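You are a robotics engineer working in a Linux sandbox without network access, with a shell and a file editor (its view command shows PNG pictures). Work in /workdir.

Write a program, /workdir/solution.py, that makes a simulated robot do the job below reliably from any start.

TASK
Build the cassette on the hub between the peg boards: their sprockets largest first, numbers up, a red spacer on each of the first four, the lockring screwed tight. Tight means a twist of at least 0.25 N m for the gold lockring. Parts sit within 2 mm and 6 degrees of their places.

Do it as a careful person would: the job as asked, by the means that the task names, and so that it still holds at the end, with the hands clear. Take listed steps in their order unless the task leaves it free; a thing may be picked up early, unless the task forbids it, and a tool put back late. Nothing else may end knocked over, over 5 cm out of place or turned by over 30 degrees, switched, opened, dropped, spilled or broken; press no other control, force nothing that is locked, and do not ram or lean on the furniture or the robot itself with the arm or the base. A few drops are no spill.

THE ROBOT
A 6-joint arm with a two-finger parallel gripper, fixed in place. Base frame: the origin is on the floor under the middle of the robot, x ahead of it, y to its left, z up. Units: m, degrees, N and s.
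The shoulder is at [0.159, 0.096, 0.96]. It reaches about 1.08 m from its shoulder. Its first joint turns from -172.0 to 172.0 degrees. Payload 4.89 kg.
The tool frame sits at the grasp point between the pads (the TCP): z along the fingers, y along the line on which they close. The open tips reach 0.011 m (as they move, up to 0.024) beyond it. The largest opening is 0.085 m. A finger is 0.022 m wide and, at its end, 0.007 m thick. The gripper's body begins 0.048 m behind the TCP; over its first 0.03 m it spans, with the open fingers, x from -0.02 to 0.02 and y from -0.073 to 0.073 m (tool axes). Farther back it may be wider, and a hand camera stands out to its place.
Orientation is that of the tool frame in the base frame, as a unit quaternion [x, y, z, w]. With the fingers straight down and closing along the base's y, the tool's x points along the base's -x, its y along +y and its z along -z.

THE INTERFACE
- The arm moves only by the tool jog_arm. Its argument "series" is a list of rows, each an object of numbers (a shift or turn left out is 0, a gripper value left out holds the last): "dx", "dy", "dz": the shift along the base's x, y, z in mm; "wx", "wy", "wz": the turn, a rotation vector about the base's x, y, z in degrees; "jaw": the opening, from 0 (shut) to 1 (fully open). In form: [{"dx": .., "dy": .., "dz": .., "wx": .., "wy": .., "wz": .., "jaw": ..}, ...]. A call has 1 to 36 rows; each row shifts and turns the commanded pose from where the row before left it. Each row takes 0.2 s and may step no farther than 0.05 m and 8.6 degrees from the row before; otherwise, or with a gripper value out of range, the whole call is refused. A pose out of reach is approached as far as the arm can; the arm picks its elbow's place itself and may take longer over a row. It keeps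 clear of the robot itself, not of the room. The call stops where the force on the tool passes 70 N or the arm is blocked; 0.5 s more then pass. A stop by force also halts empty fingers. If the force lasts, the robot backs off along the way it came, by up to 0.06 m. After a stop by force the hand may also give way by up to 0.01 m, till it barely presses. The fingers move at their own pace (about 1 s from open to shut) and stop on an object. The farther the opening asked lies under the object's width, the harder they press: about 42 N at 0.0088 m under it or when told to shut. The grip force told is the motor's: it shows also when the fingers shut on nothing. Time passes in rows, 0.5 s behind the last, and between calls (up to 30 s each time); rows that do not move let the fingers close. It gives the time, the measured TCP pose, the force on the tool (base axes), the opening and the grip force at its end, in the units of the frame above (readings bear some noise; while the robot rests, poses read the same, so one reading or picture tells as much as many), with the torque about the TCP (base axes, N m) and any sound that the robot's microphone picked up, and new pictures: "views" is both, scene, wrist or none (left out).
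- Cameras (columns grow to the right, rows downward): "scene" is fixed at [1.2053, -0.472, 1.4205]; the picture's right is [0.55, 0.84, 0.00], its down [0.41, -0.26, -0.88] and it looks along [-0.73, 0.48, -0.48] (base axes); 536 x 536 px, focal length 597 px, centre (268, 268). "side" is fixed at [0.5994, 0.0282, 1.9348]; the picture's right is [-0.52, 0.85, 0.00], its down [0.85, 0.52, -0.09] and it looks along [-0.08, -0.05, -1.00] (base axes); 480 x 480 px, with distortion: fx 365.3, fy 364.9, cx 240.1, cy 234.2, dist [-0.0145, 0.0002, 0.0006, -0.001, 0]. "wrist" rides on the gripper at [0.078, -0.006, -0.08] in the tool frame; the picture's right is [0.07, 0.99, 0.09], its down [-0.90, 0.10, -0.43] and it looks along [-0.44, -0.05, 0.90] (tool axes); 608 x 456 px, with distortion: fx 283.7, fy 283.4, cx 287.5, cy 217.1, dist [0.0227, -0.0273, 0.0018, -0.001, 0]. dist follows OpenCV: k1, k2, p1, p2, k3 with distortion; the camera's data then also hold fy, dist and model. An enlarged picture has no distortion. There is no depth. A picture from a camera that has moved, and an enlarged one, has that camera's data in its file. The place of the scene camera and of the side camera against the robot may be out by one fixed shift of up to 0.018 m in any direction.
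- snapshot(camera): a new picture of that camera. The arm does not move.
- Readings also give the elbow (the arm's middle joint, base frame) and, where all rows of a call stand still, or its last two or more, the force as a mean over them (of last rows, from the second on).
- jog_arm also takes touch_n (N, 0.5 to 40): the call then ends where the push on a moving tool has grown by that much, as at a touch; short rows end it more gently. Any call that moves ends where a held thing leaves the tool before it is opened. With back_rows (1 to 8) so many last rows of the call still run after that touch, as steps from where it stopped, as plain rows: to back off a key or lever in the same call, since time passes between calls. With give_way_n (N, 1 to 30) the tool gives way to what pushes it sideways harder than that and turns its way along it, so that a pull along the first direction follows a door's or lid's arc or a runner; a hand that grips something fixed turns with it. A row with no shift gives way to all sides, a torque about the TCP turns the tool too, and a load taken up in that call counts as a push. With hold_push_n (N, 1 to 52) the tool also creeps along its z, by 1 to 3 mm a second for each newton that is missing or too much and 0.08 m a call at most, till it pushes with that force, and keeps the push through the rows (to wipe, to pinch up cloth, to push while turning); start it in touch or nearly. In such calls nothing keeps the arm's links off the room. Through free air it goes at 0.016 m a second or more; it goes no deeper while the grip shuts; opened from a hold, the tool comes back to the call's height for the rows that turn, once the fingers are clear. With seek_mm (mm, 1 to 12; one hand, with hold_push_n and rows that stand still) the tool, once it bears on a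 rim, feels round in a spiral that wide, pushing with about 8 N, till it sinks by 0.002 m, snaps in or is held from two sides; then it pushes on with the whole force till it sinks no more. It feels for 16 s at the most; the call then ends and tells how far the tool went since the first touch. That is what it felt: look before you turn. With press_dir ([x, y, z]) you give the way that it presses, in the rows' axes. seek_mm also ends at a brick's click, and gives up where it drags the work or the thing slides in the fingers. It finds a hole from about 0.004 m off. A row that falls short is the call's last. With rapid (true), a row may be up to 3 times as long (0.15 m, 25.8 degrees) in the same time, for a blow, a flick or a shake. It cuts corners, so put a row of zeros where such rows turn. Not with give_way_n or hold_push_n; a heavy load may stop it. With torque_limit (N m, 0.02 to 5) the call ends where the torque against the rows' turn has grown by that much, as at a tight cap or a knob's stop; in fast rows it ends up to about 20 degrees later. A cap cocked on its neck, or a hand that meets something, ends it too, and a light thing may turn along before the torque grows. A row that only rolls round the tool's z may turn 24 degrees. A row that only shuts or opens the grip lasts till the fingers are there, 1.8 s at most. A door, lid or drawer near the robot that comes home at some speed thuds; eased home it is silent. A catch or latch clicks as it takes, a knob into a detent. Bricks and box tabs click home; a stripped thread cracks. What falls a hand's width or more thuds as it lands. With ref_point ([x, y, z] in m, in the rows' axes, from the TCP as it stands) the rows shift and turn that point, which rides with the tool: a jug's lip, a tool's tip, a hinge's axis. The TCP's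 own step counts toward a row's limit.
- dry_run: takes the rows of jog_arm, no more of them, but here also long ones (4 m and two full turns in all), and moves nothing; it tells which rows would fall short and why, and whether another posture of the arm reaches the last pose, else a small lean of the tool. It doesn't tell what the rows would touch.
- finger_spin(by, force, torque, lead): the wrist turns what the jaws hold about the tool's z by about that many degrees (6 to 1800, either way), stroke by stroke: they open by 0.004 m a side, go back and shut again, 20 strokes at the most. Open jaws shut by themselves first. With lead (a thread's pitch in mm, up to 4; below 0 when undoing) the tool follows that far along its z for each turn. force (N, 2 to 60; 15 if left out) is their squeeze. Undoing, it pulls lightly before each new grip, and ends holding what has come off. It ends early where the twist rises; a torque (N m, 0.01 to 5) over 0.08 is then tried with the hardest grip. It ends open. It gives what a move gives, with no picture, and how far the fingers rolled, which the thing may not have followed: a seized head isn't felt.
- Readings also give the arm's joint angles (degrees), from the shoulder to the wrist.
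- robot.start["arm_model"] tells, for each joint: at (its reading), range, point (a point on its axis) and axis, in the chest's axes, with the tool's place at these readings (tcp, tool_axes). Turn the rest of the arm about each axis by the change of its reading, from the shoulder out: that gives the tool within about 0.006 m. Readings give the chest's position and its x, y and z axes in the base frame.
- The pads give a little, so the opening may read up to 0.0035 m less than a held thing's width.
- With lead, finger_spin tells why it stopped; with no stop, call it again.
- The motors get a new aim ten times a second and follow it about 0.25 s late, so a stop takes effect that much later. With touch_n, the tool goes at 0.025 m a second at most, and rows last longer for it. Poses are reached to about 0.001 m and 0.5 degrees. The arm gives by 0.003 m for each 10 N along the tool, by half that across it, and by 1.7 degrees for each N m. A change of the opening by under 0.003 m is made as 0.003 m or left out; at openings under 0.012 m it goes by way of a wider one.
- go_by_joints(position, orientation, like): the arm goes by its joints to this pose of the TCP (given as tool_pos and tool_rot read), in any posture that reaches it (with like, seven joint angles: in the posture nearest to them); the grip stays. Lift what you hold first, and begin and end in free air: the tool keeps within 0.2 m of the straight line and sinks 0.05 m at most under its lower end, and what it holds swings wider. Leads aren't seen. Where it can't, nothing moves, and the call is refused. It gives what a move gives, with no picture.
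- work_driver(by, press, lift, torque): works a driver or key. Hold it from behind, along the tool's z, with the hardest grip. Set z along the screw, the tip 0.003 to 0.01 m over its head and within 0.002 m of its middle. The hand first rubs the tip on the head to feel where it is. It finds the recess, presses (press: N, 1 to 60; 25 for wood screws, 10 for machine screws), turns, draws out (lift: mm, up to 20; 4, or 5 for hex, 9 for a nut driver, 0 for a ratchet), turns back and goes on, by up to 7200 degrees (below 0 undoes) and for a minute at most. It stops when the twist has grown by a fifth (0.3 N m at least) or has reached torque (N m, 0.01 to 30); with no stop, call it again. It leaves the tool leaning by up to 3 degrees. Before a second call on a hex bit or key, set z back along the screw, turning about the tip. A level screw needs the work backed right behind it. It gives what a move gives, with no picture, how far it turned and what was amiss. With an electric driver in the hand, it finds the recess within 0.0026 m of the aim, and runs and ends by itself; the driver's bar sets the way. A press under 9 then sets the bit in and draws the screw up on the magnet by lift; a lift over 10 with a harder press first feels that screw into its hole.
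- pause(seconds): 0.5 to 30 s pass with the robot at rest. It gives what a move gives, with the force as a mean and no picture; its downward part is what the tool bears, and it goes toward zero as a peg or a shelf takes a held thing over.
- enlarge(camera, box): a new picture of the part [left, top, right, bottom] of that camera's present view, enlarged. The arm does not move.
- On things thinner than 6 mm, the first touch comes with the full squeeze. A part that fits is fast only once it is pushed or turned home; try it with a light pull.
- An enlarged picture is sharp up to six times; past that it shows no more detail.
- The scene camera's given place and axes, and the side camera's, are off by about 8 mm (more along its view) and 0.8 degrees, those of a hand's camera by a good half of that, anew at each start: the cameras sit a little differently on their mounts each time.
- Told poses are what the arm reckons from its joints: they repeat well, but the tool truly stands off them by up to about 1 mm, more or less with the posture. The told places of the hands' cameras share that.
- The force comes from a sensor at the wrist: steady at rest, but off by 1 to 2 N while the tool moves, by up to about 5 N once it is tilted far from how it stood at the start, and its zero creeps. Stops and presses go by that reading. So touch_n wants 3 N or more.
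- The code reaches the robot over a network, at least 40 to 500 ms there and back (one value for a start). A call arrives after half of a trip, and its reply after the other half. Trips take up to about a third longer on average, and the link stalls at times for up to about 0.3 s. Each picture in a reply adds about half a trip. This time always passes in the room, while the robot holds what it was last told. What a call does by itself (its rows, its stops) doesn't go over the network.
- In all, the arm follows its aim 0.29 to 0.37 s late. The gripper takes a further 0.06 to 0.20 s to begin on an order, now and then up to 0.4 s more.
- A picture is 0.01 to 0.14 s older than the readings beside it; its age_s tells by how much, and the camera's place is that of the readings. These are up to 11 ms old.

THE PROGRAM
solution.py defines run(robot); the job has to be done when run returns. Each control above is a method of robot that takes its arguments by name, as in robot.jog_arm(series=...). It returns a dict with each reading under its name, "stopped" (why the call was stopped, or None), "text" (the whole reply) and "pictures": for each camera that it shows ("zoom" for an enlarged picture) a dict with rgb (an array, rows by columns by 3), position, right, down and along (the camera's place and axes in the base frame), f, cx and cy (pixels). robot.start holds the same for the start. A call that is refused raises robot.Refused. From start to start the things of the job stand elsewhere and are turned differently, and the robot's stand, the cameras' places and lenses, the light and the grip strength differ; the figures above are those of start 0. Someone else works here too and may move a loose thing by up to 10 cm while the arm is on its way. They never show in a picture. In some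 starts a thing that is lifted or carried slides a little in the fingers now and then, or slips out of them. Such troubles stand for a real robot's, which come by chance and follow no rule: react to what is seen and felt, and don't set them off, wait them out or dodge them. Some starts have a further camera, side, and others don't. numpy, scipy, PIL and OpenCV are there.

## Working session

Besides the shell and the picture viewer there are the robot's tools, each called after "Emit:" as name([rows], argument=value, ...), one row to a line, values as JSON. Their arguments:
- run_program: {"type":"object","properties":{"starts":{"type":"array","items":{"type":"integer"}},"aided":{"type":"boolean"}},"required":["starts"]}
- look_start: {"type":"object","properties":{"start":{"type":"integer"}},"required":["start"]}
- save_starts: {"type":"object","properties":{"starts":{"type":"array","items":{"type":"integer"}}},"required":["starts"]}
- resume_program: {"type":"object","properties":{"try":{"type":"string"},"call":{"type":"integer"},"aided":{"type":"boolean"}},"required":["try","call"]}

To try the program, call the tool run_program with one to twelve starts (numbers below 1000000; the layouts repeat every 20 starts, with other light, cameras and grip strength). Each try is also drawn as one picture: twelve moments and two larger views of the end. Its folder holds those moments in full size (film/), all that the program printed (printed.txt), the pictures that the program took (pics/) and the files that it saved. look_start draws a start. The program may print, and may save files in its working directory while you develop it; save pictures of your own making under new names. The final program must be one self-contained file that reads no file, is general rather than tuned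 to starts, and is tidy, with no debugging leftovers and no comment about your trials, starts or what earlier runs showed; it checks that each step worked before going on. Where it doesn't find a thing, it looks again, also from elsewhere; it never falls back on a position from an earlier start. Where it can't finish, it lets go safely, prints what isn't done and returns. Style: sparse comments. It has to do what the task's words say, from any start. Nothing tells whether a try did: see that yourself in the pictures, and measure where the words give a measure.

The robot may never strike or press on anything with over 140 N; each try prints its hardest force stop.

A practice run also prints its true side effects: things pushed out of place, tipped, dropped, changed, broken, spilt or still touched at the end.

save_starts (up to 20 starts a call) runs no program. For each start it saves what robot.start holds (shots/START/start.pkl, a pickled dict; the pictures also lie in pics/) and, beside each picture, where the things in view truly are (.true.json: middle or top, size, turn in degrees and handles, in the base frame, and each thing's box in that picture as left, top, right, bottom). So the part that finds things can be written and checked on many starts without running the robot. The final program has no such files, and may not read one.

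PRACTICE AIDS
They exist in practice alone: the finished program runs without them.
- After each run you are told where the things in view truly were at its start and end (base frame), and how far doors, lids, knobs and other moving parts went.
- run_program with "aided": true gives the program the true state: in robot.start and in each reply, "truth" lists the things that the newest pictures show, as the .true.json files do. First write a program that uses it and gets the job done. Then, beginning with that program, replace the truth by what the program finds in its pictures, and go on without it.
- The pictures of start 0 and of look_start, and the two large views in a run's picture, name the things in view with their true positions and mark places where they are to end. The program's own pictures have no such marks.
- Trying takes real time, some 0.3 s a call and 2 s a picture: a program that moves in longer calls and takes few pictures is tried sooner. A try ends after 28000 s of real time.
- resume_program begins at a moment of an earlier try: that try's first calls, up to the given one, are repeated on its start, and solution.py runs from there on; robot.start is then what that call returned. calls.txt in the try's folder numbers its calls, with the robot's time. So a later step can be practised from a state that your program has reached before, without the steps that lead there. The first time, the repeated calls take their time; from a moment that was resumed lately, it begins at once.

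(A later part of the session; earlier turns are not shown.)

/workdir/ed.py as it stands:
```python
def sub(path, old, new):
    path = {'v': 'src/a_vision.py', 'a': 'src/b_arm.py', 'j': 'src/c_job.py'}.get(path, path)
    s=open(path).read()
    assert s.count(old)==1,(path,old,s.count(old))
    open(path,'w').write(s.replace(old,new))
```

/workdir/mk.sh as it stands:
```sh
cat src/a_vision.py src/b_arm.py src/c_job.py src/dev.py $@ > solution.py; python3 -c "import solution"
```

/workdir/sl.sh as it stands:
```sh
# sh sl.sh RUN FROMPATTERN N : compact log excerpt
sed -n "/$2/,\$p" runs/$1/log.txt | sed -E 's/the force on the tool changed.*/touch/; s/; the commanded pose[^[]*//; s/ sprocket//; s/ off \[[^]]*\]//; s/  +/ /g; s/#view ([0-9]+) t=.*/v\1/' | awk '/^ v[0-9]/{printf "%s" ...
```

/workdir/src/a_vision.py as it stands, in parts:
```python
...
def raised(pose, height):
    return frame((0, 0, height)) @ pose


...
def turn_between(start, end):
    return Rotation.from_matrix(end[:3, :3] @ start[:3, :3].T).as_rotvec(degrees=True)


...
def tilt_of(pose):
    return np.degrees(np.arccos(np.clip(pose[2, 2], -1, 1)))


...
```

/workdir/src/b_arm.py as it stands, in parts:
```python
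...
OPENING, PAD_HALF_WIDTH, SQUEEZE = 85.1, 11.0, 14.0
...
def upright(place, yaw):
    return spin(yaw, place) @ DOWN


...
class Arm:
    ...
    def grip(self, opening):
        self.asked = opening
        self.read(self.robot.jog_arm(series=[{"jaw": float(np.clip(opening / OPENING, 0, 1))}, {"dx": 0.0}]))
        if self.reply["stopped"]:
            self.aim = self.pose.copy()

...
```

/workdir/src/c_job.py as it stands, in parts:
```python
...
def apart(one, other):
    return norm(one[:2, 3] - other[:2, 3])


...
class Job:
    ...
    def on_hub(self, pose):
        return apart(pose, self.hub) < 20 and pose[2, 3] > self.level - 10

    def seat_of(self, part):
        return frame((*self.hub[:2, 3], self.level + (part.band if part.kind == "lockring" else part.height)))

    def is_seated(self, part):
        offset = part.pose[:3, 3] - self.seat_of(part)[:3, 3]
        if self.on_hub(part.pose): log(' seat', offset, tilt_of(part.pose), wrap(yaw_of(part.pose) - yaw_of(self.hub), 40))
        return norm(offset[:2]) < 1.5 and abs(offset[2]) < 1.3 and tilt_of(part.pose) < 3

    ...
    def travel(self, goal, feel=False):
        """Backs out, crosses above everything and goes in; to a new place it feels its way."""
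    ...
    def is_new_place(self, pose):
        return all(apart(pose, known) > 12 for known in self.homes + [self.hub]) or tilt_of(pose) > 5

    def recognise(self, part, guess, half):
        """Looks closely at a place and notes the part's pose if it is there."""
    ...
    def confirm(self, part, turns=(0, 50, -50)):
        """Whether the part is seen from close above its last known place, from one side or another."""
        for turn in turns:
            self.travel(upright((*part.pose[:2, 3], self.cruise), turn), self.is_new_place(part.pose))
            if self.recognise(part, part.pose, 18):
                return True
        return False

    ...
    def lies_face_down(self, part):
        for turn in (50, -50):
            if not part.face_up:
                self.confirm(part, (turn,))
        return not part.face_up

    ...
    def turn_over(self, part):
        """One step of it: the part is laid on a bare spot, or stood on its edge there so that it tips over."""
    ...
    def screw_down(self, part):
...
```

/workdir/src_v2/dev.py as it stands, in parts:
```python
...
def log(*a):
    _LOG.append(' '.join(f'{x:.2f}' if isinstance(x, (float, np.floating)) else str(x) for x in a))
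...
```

```bash
cd /workdir && sh sl.sh 018_start23 'FLIP 11T sprocket \[-' 48
```

```text
FLIP 11T [-0.92 -1.06 5.87] 0.33
 grasp 196.46 depth 4.07 heading 179.90 tilt 61.67 ground 0.38
 v1211T seen 0.72 [ 418.43 -788.68 882.66] tilt 0.20 yaw 104.92 True
 lugs 0.57; at [ 0.57 -0.51 0.08] [ 2. 1.2 -4. ] room 9.02
 shut 42.20 expect 42.18 [ 1.73 1.07 -3.88] 34.60
 set [-0.06 -0.56 -0.22] [ 1.6 1.3 -2.6] 42.20
SEARCH 11T
 v1311T seen 0.24 [ 528.72 -275.39 940.53] tilt 7.57 yaw 66.56 False
 v14sightings [('11T', 0.62, 435, -786, 888), ('11T', 0.56, 439, -788, 879), ('11T', 0.54, 436, -787, 888), ('11T', 0.51, 435, -787, 890), ('11T', 0.48, 431, -787, 895), 
 v1511T seen 0.81 [ 438.76 -788.27 879.89] tilt 0.38 yaw 26.76 True
 lugs 0.13; v16sightings [('11T', 0.58, 438, -788, 883), ('11T', 0.55, 438, -788, 882), ('11T', 0.52, 439, -788, 881), ('11T', 0.49, 439, -789, 880), ('11T', 0.46, 434, -
 v1711T seen 0.53 [ 438.44 -788.16 880.36] tilt 0.16 yaw -104.11 True
 lugs 0.62; v1811T seen 0.75 [ 439.12 -788.43 879.58] tilt 0.42 yaw -104.11 True
 lugs 0.59;FLIP 11T [19.69 -0.66 2.24] 0.42
 grasp 196.18 depth 4.07 heading -179.14 tilt 61.59 ground -2.40
 v1911T seen 0.67 [ 438.94 -788.19 879.31] tilt 0.31 yaw -104.02 True
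 lugs 0.48; at [0.56 0.5 0.45] [ 2.7 1.7 -4.2] room 9.02
 shut 42.20 expect 42.18 [ 2.69 1.65 -3.93] 34.90
 set [ 1.14 -1.56 -0.32] [ 2.2 1. -2.8] 42.20
SEARCH 11T
TROUBLE a pose was out of reach
 v2011T seen 0.26 [ 528.73 -275.6 939.91] tilt 6.93 yaw 164.07 True
 v2111T seen 0.22 [ 526.69 -270.06 947.38] tilt 8.70 yaw -161.99 True
 v2211T seen 0.23 [ 523.56 -283.61 949.62] tilt 36.05 yaw 148.10 False
SEARCH 11T
 v2311T seen 0.26 [ 529.75 -275.95 938.56] tilt 9.80 yaw 0.91 False
 v24sightings [('11T', 0.43, 543, -391, 912), ('11T', 0.43, 535, -385, 910), ('11T', 0.42, 525, -383, 917), ('11T', 0.42, 538, -387, 907), ('11T', 0.41, 531, -385, 914), 
 v2511T seen 0.21 [ 532.84 -385.86 914.05] tilt 3.51 yaw -116.41 True
 v2611T seen 0.23 [ 530.63 -383.45 919.07] tilt 4.77 yaw 82.89 True
 v2711T seen 0.24 [ 539.51 -401.42 885.33] tilt 39.42 yaw -161.72 False
 v2811T seen 0.23 [ 539.52 -401.53 885.22] tilt 39.79 yaw 132.86 False
 v29sightings [('11T', 0.43, 546, -390, 895), ('11T', 0.4, 546, -406, 870), ('11T', 0.38, 515, -370, 966), ('11T', 0.38, 545, -390, 898), ('11T', 0.38, 515, -368, 967), (
 v3011T seen 0.21 [ 542.98 -403.63 876.78] tilt 35.35 yaw -128.34 False
 v3111T seen 0.24 [ 546.72 -407.21 868.95] tilt 31.61 yaw 1.20 False
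 v3211T seen 0.21 [ 530.2 -383.79 920.44] tilt 1.60 yaw -82.79 True
 v3311T seen 0.21 [ 533.64 -386.94 911.78] tilt 19.20 yaw -120.25 True
 v34sightings [('11T', 0.39, 668, -519, 906), ('11T', 0.32, 531, -394, 906), ('11T', 0.31, 640, -609, 937), ('11T', 0.31, 657, -255, 906)]
 v3511T seen 0.38 [ 634.17 -512.27 948.43] tilt 30.89 yaw -44.81 True
 v3611T seen 0.21 [ 537.35 -390.16 892.83] tilt 33.85 yaw 98.35 True
 v3711T seen 0.35 [ 620.72 -595.02 967.05] tilt 1.78 yaw 171.97 True
 v3811T seen 0.22 [ 668.92 -242.07 918.41] tilt 42.02 yaw -15.04 False
 v39sightings [('11T', 0.38, 450, 51, 897), ('11T', 0.37, 644, -198, 914), ('11T', 0.37, 643, -106, 930), ('11T', 0.33, 654, -121, 937)]
 v4011T seen 0.22 [447.61 55.54 877.75] tilt 33.46 yaw -23.09 True
 v4111T seen 0.24 [ 649.98 -204.1 912.69] tilt 39.41 yaw 25.78 True
 v4211T seen 0.23 [ 652.11 -106.8 913.33] tilt 13.89 yaw 38.09 True
 v4311T seen 0.24 [ 650.87 -119.82 941.3 ] tilt 5.68 yaw 73.55 True
 v44sightings [('11T', 0.38, 519, -385, 922), ('11T', 0.34, 538, -80, 914), ('11T', 0.34, 536, -387, 914), ('11T', 0.32, 551, -412, 888)]
 v4511T seen 0.22 [ 533.77 -392.47 900.02] tilt 2.42 yaw 98.87 True
```

```bash
cd /workdir && python3 - <<'E'
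from ed import sub
sub('j','''    def confirm(self, part, turns=(0, 50, -50)):
        """Whether the part is seen from close above its last known place, from one side or another."""
        for turn in turns:
            self.travel(upright((*part.pose[:2, 3], self.cruise), turn), self.is_new_place(part.pose))
            if self.recognise(part, part.pose, 18):
''','''    def confirm(self, part, guess, turns=(0, 50, -50)):
        """Whether the part is seen from close above a place, from one side or another."""
        for turn in turns:
            self.travel(upright((*guess[:2, 3], self.cruise), turn), self.is_new_place(guess))
            if self.recognise(part, guess, 18):
''')
sub('j','''            if self.confirm(part):
                return
        log('SEARCH', part.name)
        self.arm.grip(OPENING)
        part.pose = self.seat_of(part)
        if self.confirm(part, (0,)):
            return
''','''            if self.confirm(part, part.pose):
                return
        log('SEARCH', part.name)
        self.arm.grip(OPENING)
        if self.confirm(part, self.seat_of(part), (0,)) or self.confirm(part, raised(self.hub, part.band), (50, -50)):
            return
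''')
sub('j','and self.confirm(part):','and self.confirm(part, part.pose):')
sub('j','self.confirm(part, (turn,))','self.confirm(part, part.pose, (turn,))')
sub('j','''        elif not self.on_hub(pose):
''','''        elif not self.on_hub(pose) and (face_up or not part.collar):
''')
sub('j','''                if self.is_seated(part) and (self.tight or part.kind != "lockring"):
                    return
                above = part.pose[2, 3] - self.seat_of(part)[2, 3]
                if part.kind == "lockring" and apart(part.pose, self.hub) < 2 and above < 5.5 and tilt_of(part.pose) < 5:
                    self.screw_down(part)
                elif self.lies_face_down(part):
                    self.turn_over(part)
                else:
''','''                if self.lies_face_down(part):
                    self.turn_over(part)
                elif self.is_seated(part) and (self.tight or part.kind != "lockring"):
                    return
                elif part.kind == "lockring" and self.is_seated(part, aside=2, above=5.5, tilt=5):
                    self.screw_down(part)
                else:
''')
sub('j','''    def is_seated(self, part):''','''    def is_seated(self, part, aside=1.5, above=1.3, tilt=3):''')
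sub('j','< 1.5 and abs(offset[2]) < 1.3 and tilt_of(part.pose) < 3','< aside and abs(offset[2]) < above and tilt_of(part.pose) < tilt')
sub('a','''            if self.reply["stopped"] or norm(lag) > 3 + 0.35 * norm(self.force) or norm(turn_between(self.pose, self.aim)) > 3:
''','''            slack = 3 if "out of reach" in self.reply["text"] else 8
            if not self.reply["stopped"] and max(norm(lag), norm(turn_between(self.pose, self.aim))) > 3: log('   LAG', lag, turn_between(self.pose, self.aim), self.force, first, len(rows))
            if self.reply["stopped"] or max(norm(lag), norm(turn_between(self.pose, self.aim))) > slack:
''')
E
sh mk.sh; cat lg.py
```

```text
import sys,re,glob
import numpy as np
def arr(s): return np.array(s.split(),float)
for d in sorted(sum([glob.glob(f'runs/{a}*') for a in sys.argv[1:]],[]),key=lambda d:(d[:8],int(d.split('start')[-1].split('_')[0]))):
    try: L=open(d+'/log.txt').read().split('\n')
    except FileNotFoundError: print(d,'no log'); continue
    out=[];view=None;n=0;seats=[];sup=[];t=0;name=''
    for l in L:
        m=re.match(r'\s+#view (\d+) t=([\d.]+)',l)
        if m: view=m.group(1);t=m.group(2); continue
        A=re.findall(r'\[([-\d. e+]*)\]',l)
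        if l.startswith('hub'): s=l.split()[-1]
        elif l.startswith('inventory') and l!='inventory 11': out.append(l)
        elif l.startswith('DONE'): n+=1
        elif l.startswith((' hand')):
            sup.append(float(l.split()[1]))
            if np.abs(arr(A[0])).max()>1.6 or np.abs(arr(A[1])[:2]).max()>2.5: out.append(f'#{n} v{view} slid {arr(A[0]).round(1)} {arr(A[1]).round(0)}')
        elif l.startswith(' seat'):
            o=arr(A[0]); tl=float(l.split(']')[1].split()[0])
            if (abs(o[2])>1.3 or tl>3 or np.hypot(*o[:2])>1.5):
                if not(n==10 and 1<o[2]<4 and tl<3): out.append(f'#{n} v{view} unseated {l[6:]}')
            else: seats.append(o[2])
        elif l.startswith(('TROUBLE','CRASH','DROP','FLIP','SEARCH')): out.append(f'#{n} v{view} '+l.replace('; the commanded pose is now the measured one','')[:150])
        elif 'NOTE' in l and 'as much as was asked' not in l and 'torque asked' not in l and 'left the tool' not in l: out.append(f'#{n} v{view} '+l.strip()[:120])
    print(d[5:],'s',s,'done',n,'t',t,'seat z %.1f..%.1f'%(min(seats or [0]),max(seats or [0])),'hand>=',min(sup or [0]),open(d+'/printed.txt').read().strip()[:70].replace('The cassette is built and its lockring is tight.','OK'))
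    for o in out[:14]: print('    ',o)
```

Emit:
run_program(starts=[40,41,42,43,44,45,46,47,48,49,50,51])

```text
start 40: the program ran to its end; ended at 737 s after 273 calls; force stops 0; side effects: none; picture: runs/019_start40/film.png
truly, at the start (base frame, m): twenty-one tooth sprocket middle [0.629, 0.256, 0.932], turned -96.0 degrees; red cassette spacer middle [0.532, 0.153, 0.906], turned 89.0 degrees; nineteen tooth sprocket middle [0.742, -0.341, 0.932], turned -68.0 degrees; red cassette spacer middle [0.547, 0.078, 0.906], turned 75.0 degrees; seventeen tooth sprocket middle [0.647, 0.129, 0.905], turned 91.0 degrees; red cassette spacer middle [0.631, -0.356, 0.906], turned -80.0 degrees; fifteen tooth sprocket middle [0.714, -0.21, 0.905], turned -76.0 degrees; red cassette spacer middle [0.619, -0.271, 0.906], turned -81.0 degrees; thirteen tooth sprocket middle [0.521, 0.237, 0.905], turned -87.0 degrees; eleven tooth sprocket middle [0.607, -0.197, 0.907], turned 112.0 degrees; gold lockring middle [0.56, -0.078, 0.891], turned -121.0 degrees; peg board middle [0.585, 0.17, 0.909], turned -81.0 degrees
truly, at the end (base frame, m): twenty-one tooth sprocket middle [0.675, -0.019, 0.961], turned -121.0 degrees; red cassette spacer middle [0.675, -0.019, 0.975], turned 88.0 degrees; nineteen tooth sprocket middle [0.675, -0.019, 0.967], turned -81.0 degrees; red cassette spacer middle [0.674, -0.019, 0.98], turned 75.0 degrees; seventeen tooth sprocket middle [0.675, -0.019, 0.972], turned 118.0 degrees; red cassette spacer middle [0.675, -0.019, 0.964], turned -76.0 degrees; fifteen tooth sprocket middle [0.675, -0.019, 0.977], turned -82.0 degrees; red cassette spacer middle [0.675, -0.019, 0.969], turned -79.0 degrees;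 thirteen tooth sprocket middle [0.675, -0.019, 0.982], turned -82.0 degrees; eleven tooth sprocket middle [0.674, -0.019, 0.986], turned 118.0 degrees; gold lockring middle [0.675, -0.019, 0.991], turned -122.0 degrees; peg board middle [0.585, 0.17, 0.909], turned -81.0 degrees; greasy cog middle [0.833, 0.066, 0.889], turned -151.0 degrees; peg board middle [0.673, -0.271, 0.909], turned -80.0 degrees; greasy chain middle [0.873, -0.083, 0.891], turned -11.0 degrees; greasy cog middle [0.818, 0.165, 0.889], turned -171.0 degrees
truly, parts that move: rim gauge arm turns from 0 (shut) to 60 (open) degrees: 60 at the start, 60 to 60 on the way, 60 at the end; bare wheel turns from 0 (shut) to 360 (open) degrees: -0 at the start, -0 to -0 on the way, -0 at the end; spares top drawer slides from 0 (shut) to 420 (open) mm: 0 at the start, 0 to 0 on the way, 0 at the end
The cassette is built and its lockring is tight.

start 41: the program ran to its end; ended at 788 s after 281 calls; force stops 0; side effects: none; picture: runs/019_start41/film.png
truly, at the start (base frame, m): twenty-one tooth sprocket middle [0.686, -0.038, 0.928], turned 77.0 degrees; red cassette spacer middle [0.504, -0.632, 0.902], turned 76.0 degrees; nineteen tooth sprocket middle [0.612, -0.64, 0.928], turned 80.0 degrees; red cassette spacer middle [0.557, -0.195, 0.902], turned -86.0 degrees; seventeen tooth sprocket middle [0.63, -0.509, 0.901], turned 103.0 degrees; red cassette spacer middle [0.522, -0.472, 0.902], turned -110.0 degrees; fifteen tooth sprocket middle [0.669, -0.17, 0.901], turned 93.0 degrees; red cassette spacer middle [0.517, -0.544, 0.902], turned -99.0 degrees; thirteen tooth sprocket middle [0.574, -0.032, 0.901], turned -94.0 degrees; eleven tooth sprocket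 middle [0.566, -0.114, 0.903], turned -94.0 degrees; gold lockring middle [0.516, -0.335, 0.887], turned 176.0 degrees; peg board middle [0.622, -0.115, 0.905], turned -96.0 degrees; rim gauge arm middle [0.877, -0.03, 1.017], turned to 60.0 degrees (shut 0.0, open 60.0)
truly, at the end (base frame, m): twenty-one tooth sprocket middle [0.63, -0.315, 0.958], turned 64.0 degrees; red cassette spacer middle [0.63, -0.315, 0.966], turned 73.0 degrees; nineteen tooth sprocket middle [0.63, -0.315, 0.963], turned 64.0 degrees; red cassette spacer middle [0.63, -0.315, 0.976], turned -83.0 degrees; seventeen tooth sprocket middle [0.63, -0.315, 0.968], turned 104.0 degrees; red cassette spacer middle [0.63, -0.315, 0.96], turned -106.0 degrees; fifteen tooth sprocket middle [0.63, -0.315, 0.974], turned 104.0 degrees; red cassette spacer middle [0.63, -0.315, 0.971], turned -102.0 degrees; thirteen tooth sprocket middle [0.63, -0.315, 0.979], turned -96.0 degrees; eleven tooth sprocket middle [0.63, -0.315, 0.983], turned -96.0 degrees; gold lockring middle [0.63, -0.315, 0.987], turned 128.0 degrees; peg board middle [0.622, -0.115, 0.905], turned -96.0 degrees; greasy cog middle [0.805, -0.272, 0.884], turned 14.0 degrees; greasy chain middle [0.792, -0.402, 0.886], turned -6.0 degrees; peg board middle [0.568, -0.558, 0.905], turned -96.0 degrees; greasy cog middle [0.815, -0.173, 0.884], turned 174.0 degrees
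truly, parts that move: rim gauge arm turns from 0 (shut) to 60 (open) degrees: 60 at the start, 60 to 60 on the way, 60 at the end; spares top drawer slides from 0 (shut) to 420 (open) mm: 0 at the start, 0 to 0 on the way, 0 at the end; hub bearing slides from 0 (shut) to 7 (open) mm: 0 at the start, 0 to 0 on the way, 0 at the end
The cassette is built and its lockring is tight.

start 42: the program ran to its end; ended at 666 s after 260 calls; force stops 0; side effects: none; picture: runs/019_start42/film.png
truly, at the start (base frame, m): twenty-one tooth sprocket middle [0.723, -0.432, 0.918], turned 78.0 degrees; red cassette spacer middle [0.563, 0.055, 0.893], turned -80.0 degrees; nineteen tooth sprocket middle [0.688, 0.092, 0.918], turned -97.0 degrees; red cassette spacer middle [0.541, -0.018, 0.893], turned 99.0 degrees; seventeen tooth sprocket middle [0.692, -0.308, 0.892], turned -92.0 degrees; red cassette spacer middle [0.586, -0.305, 0.893], turned -91.0 degrees; fifteen tooth sprocket middle [0.644, -0.025, 0.892], turned 116.0 degrees; red cassette spacer middle [0.619, -0.453, 0.893], turned -96.0 degrees; thirteen tooth sprocket middle [0.59, 0.13, 0.892], turned -101.0 degrees; eleven tooth sprocket middle [0.606, -0.38, 0.894], turned 115.0 degrees; gold lockring middle [0.573, -0.144, 0.879], turned 152.0 degrees; peg board middle [0.615, 0.043, 0.896], turned -109.0 degrees
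truly, at the end (base frame, m): twenty-one tooth sprocket middle [0.674, -0.186, 0.946], turned 80.0 degrees; red cassette spacer middle [0.674, -0.186, 0.959], turned -77.0 degrees; nineteen tooth sprocket middle [0.674, -0.186, 0.951], turned -121.0 degrees; red cassette spacer middle [0.674, -0.186, 0.964], turned 102.0 degrees; seventeen tooth sprocket middle [0.674, -0.186, 0.956], turned -121.0 degrees; red cassette spacer middle [0.674, -0.187, 0.949], turned -92.0 degrees; fifteen tooth sprocket middle [0.674, -0.186, 0.961], turned 119.0 degrees; red cassette spacer middle [0.674, -0.186, 0.954], turned -99.0 degrees; thirteen tooth sprocket middle [0.674, -0.186, 0.966], turned -121.0 degrees; eleven tooth sprocket middle [0.674, -0.186, 0.97], turned 119.0 degrees; gold lockring middle [0.674, -0.186, 0.974], turned 153.0 degrees; peg board middle [0.655, -0.372, 0.896], turned -77.0 degrees; peg board middle [0.615, 0.043, 0.896], turned -110.0 degrees; greasy cog middle [0.831, -0.098, 0.876], turned -150.0 degrees; greasy chain middle [0.853, -0.226, 0.878], turned 10.0 degrees; greasy cog middle [0.814, 0.0, 0.876], turned -170.0 degrees
truly, parts that move: rim gauge arm turns from 0 (shut) to 60 (open) degrees: 60 at the start, 60 to 60 on the way, 60 at the end; rim gauge feeler slides from 0 (shut) to 6 (open) mm: -0 at the start, -0 to -0 on the way, -0 at the end; hub bearing slides from 0 (shut) to 7 (open) mm: 0 at the start, 0 to 0 on the way, 0 at the end; spares fourth drawer slides from 0 (shut) to 420 (open) mm: 0 at the start, 0 to 0 on the way, 0 at the end
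The cassette is built and its lockring is tight.

start 43: the program ran to its end; ended at 602 s after 264 calls; force stops 0; side effects: none; picture: runs/019_start43/film.png
truly, at the start (base frame, m): twenty-one tooth sprocket middle [0.555, 0.046, 0.925], turned 102.0 degrees; red cassette spacer middle [0.447, -0.034, 0.899], turned -98.0 degrees; nineteen tooth sprocket middle [0.569, -0.517, 0.925], turned -105.0 degrees; red cassette spacer middle [0.445, -0.103, 0.899], turned 101.0 degrees; seventeen tooth sprocket middle [0.549, -0.083, 0.899], turned -82.0 degrees; red cassette spacer middle [0.474, -0.545, 0.899], turned -67.0 degrees; fifteen tooth sprocket middle [0.54, -0.398, 0.899], turned -83.0 degrees; red cassette spacer middle [0.455, -0.468, 0.899], turned -103.0 degrees; thirteen tooth sprocket middle [0.45, 0.045, 0.899], turned -81.0 degrees; eleven tooth sprocket middle [0.436, -0.389, 0.9], turned 109.0 degrees; gold lockring middle [0.405, -0.241, 0.886], turned -112.0 degrees; peg board middle [0.505, -0.458, 0.903], turned -77.0 degrees
truly, at the end (base frame, m): twenty-one tooth sprocket middle [0.522, -0.276, 0.952], turned 109.0 degrees; red cassette spacer middle [0.522, -0.276, 0.965], turned -101.0 degrees; nineteen tooth sprocket middle [0.522, -0.276, 0.957], turned -92.0 degrees; red cassette spacer middle [0.522, -0.276, 0.97], turned 103.0 degrees; seventeen tooth sprocket middle [0.522, -0.276, 0.963], turned -92.0 degrees; red cassette spacer middle [0.522, -0.276, 0.96], turned -76.0 degrees; fifteen tooth sprocket middle [0.522, -0.276, 0.968], turned -92.0 degrees; red cassette spacer middle [0.522, -0.276, 0.955], turned -107.0 degrees; thirteen tooth sprocket middle [0.522, -0.276, 0.973], turned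 -92.0 degrees; eleven tooth sprocket middle [0.522, -0.276, 0.976], turned 108.0 degrees; gold lockring middle [0.522, -0.276, 0.98], turned 140.0 degrees; peg board middle [0.505, -0.458, 0.903], turned -77.0 degrees; greasy chain middle [0.69, -0.35, 0.885], turned 179.0 degrees; greasy cog middle [0.693, -0.22, 0.883], turned -161.0 degrees; peg board middle [0.498, -0.027, 0.903], turned -91.0 degrees; greasy cog middle [0.696, -0.12, 0.884], turned 179.0 degrees
truly, parts that move: rim gauge arm turns from 0 (shut) to 60 (open) degrees: 60 at the start, 60 to 60 on the way, 60 at the end; spares top drawer slides from 0 (shut) to 420 (open) mm: 0 at the start, 0 to 0 on the way, 0 at the end; hub bearing slides from 0 (shut) to 7 (open) mm: 0 at the start, 0 to 0 on the way, 0 at the end; spares fourth drawer slides from 0 (shut) to 420 (open) mm: 44.1 at the start, 44.1 to 44.1 on the way, 44.1 at the end
The cassette is built and its lockring is tight.

start 44: the program ran to its end; ended at 668 s after 275 calls; force stops 0; side effects: none; picture: runs/019_start44/film.png
truly, at the start (base frame, m): twenty-one tooth sprocket middle [0.552, -0.542, 0.936], turned 96.0 degrees; red cassette spacer middle [0.517, 0.039, 0.909], turned -100.0 degrees; nineteen tooth sprocket middle [0.619, 0.124, 0.936], turned 69.0 degrees; red cassette spacer middle [0.519, -0.041, 0.909], turned -93.0 degrees; seventeen tooth sprocket middle [0.584, -0.419, 0.909], turned 100.0 degrees; red cassette spacer middle [0.494, -0.366, 0.909], turned 72.0 degrees; fifteen tooth sprocket middle [0.628, -0.004, 0.909], turned -108.0 degrees; red cassette spacer middle [0.446, -0.517, 0.909], turned -105.0 degrees; thirteen tooth sprocket middle [0.518, 0.125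, 0.909], turned -80.0 degrees; eleven tooth sprocket middle [0.472, -0.436, 0.91], turned 72.0 degrees; gold lockring middle [0.498, -0.257, 0.895], turned 177.0 degrees; peg board middle [0.57, 0.047, 0.913], turned -89.0 degrees; rim gauge arm middle [0.818, 0.071, 1.025], turned to 60.0 degrees (shut 0.0, open 60.0)
truly, at the end (base frame, m): twenty-one tooth sprocket middle [0.577, -0.22, 0.965], turned 106.0 degrees; red cassette spacer middle [0.577, -0.219, 0.978], turned -103.0 degrees; nineteen tooth sprocket middle [0.577, -0.22, 0.97], turned 66.0 degrees; red cassette spacer middle [0.577, -0.22, 0.983], turned -94.0 degrees; seventeen tooth sprocket middle [0.577, -0.219, 0.975], turned 106.0 degrees; red cassette spacer middle [0.577, -0.22, 0.967], turned 76.0 degrees; fifteen tooth sprocket middle [0.577, -0.219, 0.98], turned -95.0 degrees; red cassette spacer middle [0.577, -0.219, 0.972], turned -105.0 degrees; thirteen tooth sprocket middle [0.577, -0.22, 0.986], turned -94.0 degrees; eleven tooth sprocket middle [0.577, -0.219, 0.989], turned 65.0 degrees; gold lockring middle [0.577, -0.219, 0.994], turned 145.0 degrees; greasy cog middle [0.751, -0.173, 0.892], turned -164.0 degrees; peg board middle [0.521, -0.458, 0.913], turned -105.0 degrees; peg board middle [0.57, 0.047, 0.913], turned -89.0 degrees; greasy chain middle [0.765, -0.348, 0.894], turned 168.0 degrees; greasy cog middle [0.759, -0.073, 0.892], turned -4.0 degrees
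truly, parts that move: rim gauge arm turns from 0 (shut) to 60 (open) degrees: 60 at the start, 60 to 60 on the way, 60 at the end; ultrasonic bath start key slides from 0 (shut) to 3 (open) mm: -0 at the start, -0 to -0 on the way, -0 at the end; hub bearing slides from 0 (shut) to 7 (open) mm: 0 at the start, 0 to 0 on the way, 0 at the end; spares top drawer slides from 0 (shut) to 420 (open) mm: 0 at the start, 0 to 0 on the way, 0 at the end; spares fourth drawer slides from 0 (shut) to 420 (open) mm: 54 at the start, 54 to 54 on the way, 54 at the end
The cassette is built and its lockring is tight.

start 45: the program ran to its end; ended at 600 s after 263 calls; force stops 0; side effects: none; picture: runs/019_start45/film.png
truly, at the start (base frame, m): twenty-one tooth sprocket middle [0.797, -0.444, 0.937], turned -89.0 degrees; red cassette spacer middle [0.627, 0.004, 0.912], turned 90.0 degrees; nineteen tooth sprocket middle [0.718, 0.161, 0.937], turned -112.0 degrees; red cassette spacer middle [0.694, -0.424, 0.912], turned -81.0 degrees; seventeen tooth sprocket middle [0.73, 0.037, 0.911], turned -98.0 degrees; red cassette spacer middle [0.714, -0.269, 0.912], turned -113.0 degrees; fifteen tooth sprocket middle [0.818, -0.314, 0.911], turned 108.0 degrees; red cassette spacer middle [0.708, -0.344, 0.912], turned -87.0 degrees; thirteen tooth sprocket middle [0.618, 0.154, 0.911], turned -89.0 degrees; eleven tooth sprocket middle [0.625, 0.079, 0.913], turned -93.0 degrees; gold lockring middle [0.659, -0.111, 0.898], turned 110.0 degrees; peg board middle [0.756, -0.358, 0.915], turned -98.0 degrees
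truly, at the end (base frame, m): twenty-one tooth sprocket middle [0.735, -0.117, 0.966], turned -81.0 degrees; red cassette spacer middle [0.735, -0.118, 0.984], turned 90.0 degrees; nineteen tooth sprocket middle [0.735, -0.118, 0.971], turned -121.0 degrees; red cassette spacer middle [0.735, -0.118, 0.973], turned -79.0 degrees; seventeen tooth sprocket middle [0.735, -0.118, 0.976], turned -122.0 degrees; red cassette spacer middle [0.735, -0.117, 0.968], turned -111.0 degrees; fifteen tooth sprocket middle [0.735, -0.118, 0.981], turned 119.0 degrees; red cassette spacer middle [0.735, -0.117, 0.978], turned -87.0 degrees; thirteen tooth sprocket middle [0.735, -0.118, 0.986], turned -81.0 degrees; eleven tooth sprocket middle [0.735, -0.117, 0.99], turned -121.0 degrees; gold lockring middle [0.735, -0.118, 0.994], turned 81.0 degrees; peg board middle [0.674, 0.086, 0.915], turned -85.0 degrees; greasy cog middle [0.893, -0.031, 0.895], turned -151.0 degrees; greasy chain middle [0.914, -0.16, 0.897], turned -171.0 degrees; peg board middle [0.756, -0.36, 0.915], turned -98.0 degrees; greasy cog middle [0.877, 0.067, 0.895], turned -171.0 degrees
truly, parts that move: rim gauge arm turns from 0 (shut) to 60 (open) degrees: 60 at the start, 60 to 60 on the way, 60 at the end; hub bearing slides from 0 (shut) to 8 (open) mm: 0 at the start, 0 to 0 on the way, 0 at the end; spares top drawer slides from 0 (shut) to 420 (open) mm: 0 at the start, 0 to 0 on the way, 0 at the end
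The cassette is built and its lockring is tight.

start 46: the program ran to its end; ended at 676 s after 263 calls; force stops 0; side effects: none; picture: runs/019_start46/film.png
truly, at the start (base frame, m): twenty-one tooth sprocket middle [0.71, 0.15, 0.936], turned -90.0 degrees; red cassette spacer middle [0.594, 0.082, 0.91], turned 114.0 degrees; nineteen tooth sprocket middle [0.74, -0.375, 0.936], turned 58.0 degrees; red cassette spacer middle [0.58, 0.001, 0.91], turned 81.0 degrees; seventeen tooth sprocket middle [0.696, 0.019, 0.909], turned 100.0 degrees; red cassette spacer middle [0.633, -0.217, 0.91], turned 66.0 degrees; fifteen tooth sprocket middle [0.735, -0.247, 0.909], turned -70.0 degrees; red cassette spacer middle [0.628, -0.297, 0.91], turned -53.0 degrees; thirteen tooth sprocket middle [0.6, 0.16, 0.909], turned 79.0 degrees; eleven tooth sprocket middle [0.632, -0.382, 0.911], turned -104.0 degrees; gold lockring middle [0.589, -0.128, 0.895], turned -142.0 degrees
truly, at the end (base frame, m): twenty-one tooth sprocket middle [0.689, -0.11, 0.966], turned -90.0 degrees; red cassette spacer middle [0.689, -0.11, 0.979], turned 112.0 degrees; nineteen tooth sprocket middle [0.689, -0.11, 0.971], turned 32.0 degrees; red cassette spacer middle [0.689, -0.11, 0.984], turned 79.0 degrees; seventeen tooth sprocket middle [0.689, -0.11, 0.976], turned 112.0 degrees; red cassette spacer middle [0.689, -0.11, 0.968], turned 69.0 degrees; fifteen tooth sprocket middle [0.689, -0.11, 0.982], turned -90.0 degrees; red cassette spacer middle [0.689, -0.11, 0.974], turned -50.0 degrees; thirteen tooth sprocket middle [0.689, -0.11, 0.987], turned 71.0 degrees; eleven tooth sprocket middle [0.689, -0.11, 0.99], turned -88.0 degrees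; gold lockring middle [0.689, -0.11, 0.995], turned -155.0 degrees; peg board middle [0.647, 0.076, 0.914], turned -96.0 degrees; peg board middle [0.685, -0.3, 0.914], turned -90.0 degrees; greasy chain middle [0.861, -0.176, 0.894], turned -179.0 degrees; greasy cog middle [0.858, -0.046, 0.892], turned -159.0 degrees; greasy cog middle [0.855, 0.054, 0.893], turned -179.0 degrees
truly, parts that move: rim gauge arm turns from 0 (shut) to 60 (open) degrees: 60 at the start, 60 to 60 on the way, 60 at the end; spares top drawer slides from 0 (shut) to 420 (open) mm: 0 at the start, 0 to 0 on the way, 0 at the end; hub bearing slides from 0 (shut) to 8 (open) mm: 0 at the start, 0 to 0 on the way, 0 at the end; spares fourth drawer slides from 0 (shut) to 420 (open) mm: 50.6 at the start, 50.6 to 50.6 on the way, 50.6 at the end
The cassette is built and its lockring is tight.

start 47: the program ran to its end; ended at 718 s after 266 calls; force stops 0; side effects: none; picture: runs/019_start47/film.png
truly, at the start (base frame, m): twenty-one tooth sprocket middle [0.667, -0.322, 0.92], turned 118.0 degrees; red cassette spacer middle [0.453, 0.127, 0.893], turned -87.0 degrees; nineteen tooth sprocket middle [0.52, 0.253, 0.92], turned 93.0 degrees; red cassette spacer middle [0.49, 0.053, 0.893], turned -65.0 degrees; seventeen tooth sprocket middle [0.625, -0.2, 0.893], turned -49.0 degrees; red cassette spacer middle [0.515, -0.203, 0.893], turned 96.0 degrees; fifteen tooth sprocket middle [0.571, 0.13, 0.893], turned -59.0 degrees; red cassette spacer middle [0.536, -0.278, 0.893], turned 101.0 degrees; thirteen tooth sprocket middle [0.42, 0.207, 0.893], turned 128.0 degrees; eleven tooth sprocket middle [0.562, -0.356, 0.894], turned -68.0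 degrees; gold lockring middle [0.46, -0.075, 0.879], turned 119.0 degrees; peg board middle [0.592, -0.267, 0.897], turned -72.0 degrees
truly, at the end (base frame, m): twenty-one tooth sprocket middle [0.555, -0.046, 0.949], turned 124.0 degrees; red cassette spacer middle [0.555, -0.046, 0.963], turned -87.0 degrees; nineteen tooth sprocket middle [0.554, -0.047, 0.955], turned 123.0 degrees; red cassette spacer middle [0.555, -0.046, 0.968], turned -67.0 degrees; seventeen tooth sprocket middle [0.554, -0.046, 0.96], turned -36.0 degrees; red cassette spacer middle [0.554, -0.046, 0.952], turned 98.0 degrees; fifteen tooth sprocket middle [0.555, -0.046, 0.965], turned -37.0 degrees; red cassette spacer middle [0.555, -0.046, 0.957], turned 107.0 degrees; thirteen tooth sprocket middle [0.555, -0.047, 0.971], turned 124.0 degrees; eleven tooth sprocket middle [0.555, -0.046, 0.974], turned -76.0 degrees; gold lockring middle [0.555, -0.046, 0.979], turned -114.0 degrees; peg board middle [0.504, 0.156, 0.897], turned -65.0 degrees; greasy cog middle [0.706, 0.052, 0.876], turned -146.0 degrees; greasy chain middle [0.736, -0.075, 0.878], turned -166.0 degrees; peg board middle [0.592, -0.267, 0.897], turned -72.0 degrees; greasy cog middle [0.682, 0.149, 0.876], turned -166.0 degrees
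truly, parts that move: rim gauge arm turns from 0 (shut) to 60 (open) degrees: 60 at the start, 60 to 60 on the way, 60 at the end; bare wheel turns from 0 (shut) to 360 (open) degrees: -0 at the start, -0 to -0 on the way, -0 at the end; hub bearing slides from 0 (shut) to 7 (open) mm: 0 at the start, 0 to 0 on the way, 0 at the end; spares top drawer slides from 0 (shut) to 420 (open) mm: 0 at the start, 0 to 0 on the way, 0 at the end
The cassette is built and its lockring is tight.

start 48: the program ran to its end; ended at 662 s after 283 calls; force stops 0; side effects: none; picture: runs/019_start48/film.png
truly, at the start (base frame, m): 
truly, at the end (base frame, m): twenty-one tooth sprocket middle [0.613, -0.067, 0.966], turned -122.0 degrees; red cassette spacer middle [0.613, -0.067, 0.979], turned -97.0 degrees; nineteen tooth sprocket middle [0.613, -0.067, 0.971], turned -121.0 degrees; red cassette spacer middle [0.613, -0.067, 0.984], turned 114.0 degrees; seventeen tooth sprocket middle [0.613, -0.067, 0.976], turned -82.0 degrees; red cassette spacer middle [0.613, -0.067, 0.968], turned -75.0 degrees; fifteen tooth sprocket middle [0.613, -0.067, 0.981], turned 79.0 degrees; red cassette spacer middle [0.613, -0.067, 0.974], turned 75.0 degrees; thirteen tooth sprocket middle [0.613, -0.067, 0.987], turned 39.0 degrees; eleven tooth sprocket middle [0.613, -0.067, 0.99], turned 118.0 degrees; gold lockring middle [0.613, -0.067, 0.995], turned -94.0 degrees; peg board middle [0.598, -0.253, 0.914], turned -78.0 degrees; peg board middle [0.539, 0.143, 0.914], turned -89.0 degrees; greasy cog middle [0.772, 0.018, 0.893], turned -151.0 degrees; greasy chain middle [0.792, -0.11, 0.895], turned -171.0 degrees; greasy cog middle [0.757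, 0.117, 0.894], turned -171.0 degrees
truly, parts that move: rim gauge arm turns from 0 (shut) to 60 (open) degrees: 60 at the start, 60 to 60 on the way, 60 at the end; spares top drawer slides from 0 (shut) to 420 (open) mm: 0 at the start, 0 to 0 on the way, 0 at the end
The cassette is built and its lockring is tight.

start 49: the program ran to its end; ended at 682 s after 266 calls; force stops 0; side effects: none; picture: runs/019_start49/film.png
truly, at the start (base frame, m): twenty-one tooth sprocket middle [0.658, -0.13, 0.939], turned -102.0 degrees; red cassette spacer middle [0.534, -0.19, 0.912], turned -102.0 degrees; nineteen tooth sprocket middle [0.552, -0.676, 0.939], turned -110.0 degrees; red cassette spacer middle [0.517, -0.268, 0.912], turned -102.0 degrees; seventeen tooth sprocket middle [0.63, -0.261, 0.912], turned -102.0 degrees; red cassette spacer middle [0.505, -0.486, 0.912], turned -110.0 degrees; fifteen tooth sprocket middle [0.597, -0.55, 0.912], turned -110.0 degrees; red cassette spacer middle [0.478, -0.56, 0.912], turned -110.0 degrees; thirteen tooth sprocket middle [0.551, -0.108, 0.912], turned -102.0 degrees; eleven tooth sprocket middle [0.45, -0.64, 0.913], turned -110.0 degrees; gold lockring middle [0.503, -0.369, 0.898], turned -76.0 degrees
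truly, at the end (base frame, m): twenty-one tooth sprocket middle [0.593, -0.391, 0.969], turned -97.0 degrees; red cassette spacer middle [0.593, -0.39, 0.983], turned -106.0 degrees; nineteen tooth sprocket middle [0.593, -0.391, 0.974], turned -98.0 degrees; red cassette spacer middle [0.593, -0.39, 0.988], turned -101.0 degrees; seventeen tooth sprocket middle [0.593, -0.391, 0.98], turned -98.0 degrees; red cassette spacer middle [0.593, -0.39, 0.972], turned -106.0 degrees; fifteen tooth sprocket middle [0.593, -0.391, 0.985], turned -98.0 degrees; red cassette spacer middle [0.593, -0.391, 0.977], turned -106.0 degrees; thirteen tooth sprocket middle [0.593, -0.391, 0.991], turned -98.0 degrees; eleven tooth sprocket middle [0.593, -0.39, 0.994], turned -97.0 degrees; gold lockring middle [0.593, -0.391, 0.999], turned 162.0 degrees; peg board middle [0.528, -0.583, 0.916], turned -110.0 degrees; peg board middle [0.588, -0.197, 0.916], turned -102.0 degrees; greasy chain middle [0.752, -0.483, 0.896], turned 172.0 degrees; greasy cog middle [0.77, -0.354, 0.895], turned 12.0 degrees; greasy cog middle [0.783, -0.255, 0.895], turned 172.0 degrees
truly, parts that move: rim gauge arm turns from 0 (shut) to 60 (open) degrees: 60 at the start, 60 to 60 on the way, 60 at the end; spares top drawer slides from 0 (shut) to 420 (open) mm: 56.7 at the start, 56.7 to 56.7 on the way, 56.7 at the end; spares fourth drawer slides from 0 (shut) to 420 (open) mm: 53.3 at the start, 53.3 to 53.3 on the way, 53.3 at the end
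The cassette is built and its lockring is tight.

start 50: the program ran to its end; ended at 601 s after 264 calls; force stops 0; side effects: none; picture: runs/019_start50/film.png
truly, at the start (base frame, m): twenty-one tooth sprocket middle [0.579, 0.044, 0.927], turned 114.0 degrees; red cassette spacer middle [0.472, -0.037, 0.9], turned 104.0 degrees; nineteen tooth sprocket middle [0.585, -0.534, 0.927], turned 55.0 degrees; red cassette spacer middle [0.482, -0.521, 0.9], turned -119.0 degrees; seventeen tooth sprocket middle [0.58, -0.088, 0.9], turned 106.0 degrees; red cassette spacer middle [0.514, -0.359, 0.9], turned -90.0 degrees; fifteen tooth sprocket middle [0.607, -0.409, 0.9], turned 96.0 degrees; red cassette spacer middle [0.499, -0.435, 0.9], turned 89.0 degrees; thirteen tooth sprocket middle [0.468, 0.043, 0.9], turned -94.0 degrees; eleven tooth sprocket middle [0.47, -0.115, 0.901], turned 105.0 degrees; gold lockring middle [0.484, -0.259, 0.886], turned 174.0 degrees; peg board middle [0.524, -0.036, 0.904], turned -90.0 degrees; rim gauge arm middle [0.777, 0.074, 1.016], turned to 60.0 degrees (shut 0.0, open 60.0); greasy cog middle [0.737, -0.077, 0.883], turned -177.0 degrees; greasy cog middle [0.742, -0.177, 0.883], turned -157.0 degrees; greasy chain middle [0.748, -0.306, 0.885], turned -177.0 degrees
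truly, at the end (base frame, m): twenty-one tooth sprocket middle [0.575, -0.245, 0.956], turned 113.0 degrees; red cassette spacer middle [0.575, -0.245, 0.975], turned 105.0 degrees; nineteen tooth sprocket middle [0.575, -0.245, 0.961], turned 33.0 degrees; red cassette spacer middle [0.575, -0.245, 0.969], turned -122.0 degrees; seventeen tooth sprocket middle [0.575, -0.245, 0.967], turned 112.0 degrees; red cassette spacer middle [0.575, -0.245, 0.959], turned -87.0 degrees; fifteen tooth sprocket middle [0.575, -0.245, 0.972], turned 112.0 degrees; red cassette spacer middle [0.575, -0.245, 0.964], turned 90.0 degrees; thirteen tooth sprocket middle [0.575, -0.245, 0.977], turned -88.0 degrees; eleven tooth sprocket middle [0.575, -0.245, 0.981], turned 113.0 degrees; gold lockring middle [0.575, -0.245, 0.985], turned -107.0 degrees; peg board middle [0.548, -0.45, 0.904], turned -100.0 degrees; peg board middle [0.524, -0.036, 0.904], turned -90.0 degrees; greasy chain middle [0.748, -0.306, 0.885], turned -177.0 degrees; greasy cog middle [0.742, -0.177, 0.883], turned -157.0 degrees; greasy cog middle [0.737, -0.077, 0.883], turned -177.0 degrees
truly, parts that move: rim gauge arm turns from 0 (shut) to 60 (open) degrees: 60 at the start, 60 to 60 on the way, 60 at the end; bare wheel turns from 0 (shut) to 360 (open) degrees: -0 at the start, -0 to -0 on the way, -0 at the end; spares fourth drawer slides from 0 (shut) to 420 (open) mm: 82.2 at the start, 82.2 to 82.2 on the way, 82.2 at the end
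The cassette is built and its lockring is tight.

start 51: the program ran to its end; ended at 595 s after 259 calls; force stops 0; side effects: none; picture: runs/019_start51/film.png
truly, at the start (base frame, m): twenty-one tooth sprocket middle [0.513, -0.048, 0.921], turned 97.0 degrees; red cassette spacer middle [0.413, -0.125, 0.896], turned 95.0 degrees; nineteen tooth sprocket middle [0.515, -0.172, 0.895], turned -92.0 degrees; red cassette spacer middle [0.41, -0.203, 0.896], turned 101.0 degrees; seventeen tooth sprocket middle [0.507, -0.466, 0.895], turned -85.0 degrees; red cassette spacer middle [0.428, -0.604, 0.896], turned -93.0 degrees; fifteen tooth sprocket middle [0.528, -0.583, 0.921], turned -64.0 degrees; red cassette spacer middle [0.41, -0.522, 0.896], turned 116.0 degrees; thirteen tooth sprocket middle [0.407, -0.053, 0.895], turned 98.0 degrees; eleven tooth sprocket middle [0.4, -0.451, 0.897], turned 90.0 degrees; gold lockring middle [0.399, -0.348, 0.882], turned 179.0 degrees; peg board middle [0.465, -0.521, 0.899], turned -81.0 degrees
truly, at the end (base frame, m): twenty-one tooth sprocket middle [0.494, -0.305, 0.949], turned 104.0 degrees; red cassette spacer middle [0.493, -0.306, 0.961], turned 96.0 degrees; nineteen tooth sprocket middle [0.493, -0.306, 0.954], turned -96.0 degrees; red cassette spacer middle [0.493, -0.306, 0.966], turned 104.0 degrees; seventeen tooth sprocket middle [0.494, -0.306, 0.959], turned -56.0 degrees; red cassette spacer middle [0.494, -0.306, 0.951], turned -95.0 degrees; fifteen tooth sprocket middle [0.494, -0.305, 0.964], turned -56.0 degrees; red cassette spacer middle [0.493, -0.306, 0.956], turned 115.0 degrees; thirteen tooth sprocket middle [0.494, -0.305, 0.968], turned 63.0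 degrees; eleven tooth sprocket middle [0.493, -0.306, 0.972], turned 64.0 degrees; gold lockring middle [0.493, -0.305, 0.977], turned 105.0 degrees; peg board middle [0.462, -0.132, 0.899], turned -87.0 degrees; peg board middle [0.465, -0.521, 0.899], turned -81.0 degrees; greasy chain middle [0.636, -0.427, 0.881], turned 38.0 degrees; greasy cog middle [0.668, -0.262, 0.88], turned -166.0 degrees; greasy cog middle [0.678, -0.163, 0.88], turned 174.0 degrees
truly, parts that move: rim gauge arm turns from 0 (shut) to 60 (open) degrees: 60 at the start, 60 to 60 on the way, 60 at the end; bare wheel turns from 0 (shut) to 360 (open) degrees: -0 at the start, -0 to -0 on the way, -0 at the end; spares top drawer slides from 0 (shut) to 420 (open) mm: 0 at the start, 0 to 0 on the way, 0 at the end; hub bearing slides from 0 (shut) to 8 (open) mm: 0 at the start, 0 to 0 on the way, 0 at the end
The cassette is built and its lockring is tight.
```

```bash
cd /workdir; python3 lg.py 019; grep -H LAG runs/019_*/log.txt | cut -c6-150 | head; grep -H " spin" runs/019_*/log.txt | sed -E 's/runs.019_//; s/.log.txt//; s/joints allow[^|]*//' | cut -c1-170; for f in runs/019_*/log.txt; do grep " shut " $f | awk '{printf "%d ", $NF} END{print ""}'; done
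```

```text
019_start40 s 1.0037 done 11 t 733.0 seat z -0.3..0.7 hand>= 0.6 OK
     #0 v27 slid [1.7 0.5 0.2] [-1.  0.  2.]
019_start41 s 1.0082 done 11 t 783.9 seat z -0.2..0.7 hand>= 0.62 OK
     inventory 10
     #8 v64 SEARCH 13T sprocket
019_start42 s 0.9577 done 11 t 662.0 seat z -0.5..0.4 hand>= 0.63 OK
019_start43 s 0.9593 done 11 t 597.8 seat z -0.6..0.3 hand>= 0.66 OK
     #3 v42 slid [ 2.6 -0.2 -1.3] [-0.  0. -0.]
019_start44 s 0.9979 done 11 t 664.0 seat z -0.2..0.6 hand>= 0.63 OK
019_start45 s 0.9697 done 11 t 596.6 seat z -0.4..0.2 hand>= 0.68 OK
019_start46 s 1.0063 done 11 t 671.9 seat z -0.3..0.4 hand>= 0.63 OK
     #0 v27 slid [-0.6  0.3  4.1] [0. 0. 0.]
019_start47 s 1.0092 done 11 t 714.8 seat z -0.4..0.6 hand>= 0.6 OK
     #10 v80 unseated [-0.03  0.26  4.15] 0.32 -3.99
     #10 v80 unseated [-0.03  0.26  4.15] 0.32 -3.99
019_start48 s 0.9957 done 11 t 658.1 seat z -0.3..0.3 hand>= 0.68 OK
     #6 v58 slid [-0.  -0.3 -0.7] [-6.  0. -0.]
     #6 v62 unseated [0.99 0.93 7.28] 19.42 0.88
     #6 v64 slid [ 0.2 -0.2 -2.3] [0. 0. 0.]
     #10 v86 unseated [ 0.09 -0.24  4.  ] 0.32 1.10
     #10 v86 unseated [ 0.09 -0.24  4.  ] 0.32 1.10
019_start49 s 1.0209 done 11 t 677.6 seat z -0.6..0.2 hand>= 0.65 OK
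     #8 v67 slid [-0.9  0.  -1.9] [-2. -0. -0.]
019_start50 s 1.0052 done 11 t 597.0 seat z -0.2..0.5 hand>= 0.65 OK
     #6 v58 slid [ 0.5  0.4 -7. ] [ 1.  0. -0.]
019_start51 s 0.9581 done 11 t 591.9 seat z -0.4..0.5 hand>= 0.67 OK
start40: spin fingers rolled: 890.0 | strokes: 6 [ 674.3  -18.4 1018. ] 155.10
start40: spin fingers rolled: 200.0 | strokes: 4 | stopped: the twist at the wrist rose to the torque asked for [ 674.4  -18.  1018.3] 8.40
start41: spin fingers rolled: 1090.0 | strokes: 7 [ 630.3 -315.3 1012.4] 148.50
start41: spin fingers rolled: 38.0 | strokes: 2 | stopped: the twist at the wrist rose to the torque asked for [ 630.1 -315.5 1013.2] -51.70
start42: spin fingers rolled: 1080.0 | strokes: 7 [ 673.4 -186.4 1000.6] 150.40
start42: spin fingers rolled: 8.0 | strokes: 2 | stopped: the twist at the wrist rose to the torque asked for [ 673.3 -186.3 1001. ] -14.40
start43: spin fingers rolled: 1100.0 | strokes: 7 [ 521.9 -275.  1006.9] 154.90
start43: spin fingers rolled: 80.0 | strokes: 3 | stopped: the twist at the wrist rose to the torque asked for [ 521.8 -276.5 1007.4] 71.40
start44: spin fingers rolled: 1090.0 | strokes: 7 [ 577.9 -219.5 1018.9] 152.90
start44: spin fingers rolled: 28.0 | strokes: 2 | stopped: the twist at the wrist rose to the torque asked for [ 577.7 -219.5 1019.3] -44.10
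start45: spin fingers rolled: 1070.0 | strokes: 7 [ 735.6 -117.3 1018.5] 148.40
start45: spin fingers rolled: 56.0 | strokes: 2 | stopped: the twist at the wrist rose to the torque asked for [ 735.4 -117.5 1018.8] -22.20
start46: spin fingers rolled: 1070.0 | strokes: 7 [ 688.3 -109.9 1019.9] 148.40
start46: spin fingers rolled: 29.0 | strokes: 2 | stopped: the twist at the wrist rose to the torque asked for [ 688.3 -110.2 1020.6] -59.70
start47: spin fingers rolled: 1070.0 | strokes: 7 [ 555.6  -46.3 1004.3] 148.30
start47: spin fingers rolled: 657.0 | strokes: 8 [ 554.8  -46.  1003.1] 78.30
start47: spin fingers rolled: 0.0 | strokes: 2 | stopped: the twist at the wrist rose to the torque asked for [ 554.9  -45.8 1003.2] 79.10
start48: spin fingers rolled: 1070.0 | strokes: 7 [ 612.8  -66.9 1020.6] 149.70
start48: spin fingers rolled: 230.0 | strokes: 4 | stopped: the twist at the wrist rose to the torque asked for [ 613.1  -66.8 1019.7] -23.70
start49: spin fingers rolled: 1100.0 | strokes: 7 [ 593.3 -390.4 1025.1] 152.00
start49: spin fingers rolled: 105.0 | strokes: 3 | stopped: the twist at the wrist rose to the torque asked for [ 593.3 -390.2 1025.5] 21.10
start50: spin fingers rolled: 910.0 | strokes: 6 [ 575.  -244.9 1010.5] 150.50
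start50: spin fingers rolled: 101.0 | strokes: 3 | stopped: the twist at the wrist rose to the torque asked for [ 575.1 -245.5 1010.9] 29.50
start51: spin fingers rolled: 1100.0 | strokes: 7 [ 493.5 -305.5 1003. ] 150.20
start51: spin fingers rolled: 38.0 | strokes: 2 | stopped: the twist at the wrist rose to the torque asked for [ 493.3 -305.3 1003.6] -29.90
34 35 34 34 34 34 35 35 34 34 34 
38 38 39 38 39 38 39 38 39 38 38 
21 21 21 21 21 21 21 22 21 21 21 
34 34 33 34 33 34 34 33 33 33 33 
25 26 25 25 24 26 26 25 25 25 25 
26 27 26 26 27 26 26 26 26 27 26 
31 31 31 30 30 31 30 31 30 31 30 
21 22 21 21 21 21 21 21 21 21 21 
26 27 26 26 26 27 26 26 27 26 26 26 
34 35 35 35 34 35 34 34 34 34 34 
28 29 28 28 28 28 29 28 28 29 28 
38 38 38 39 38 38 38 38 39 38 38 
```

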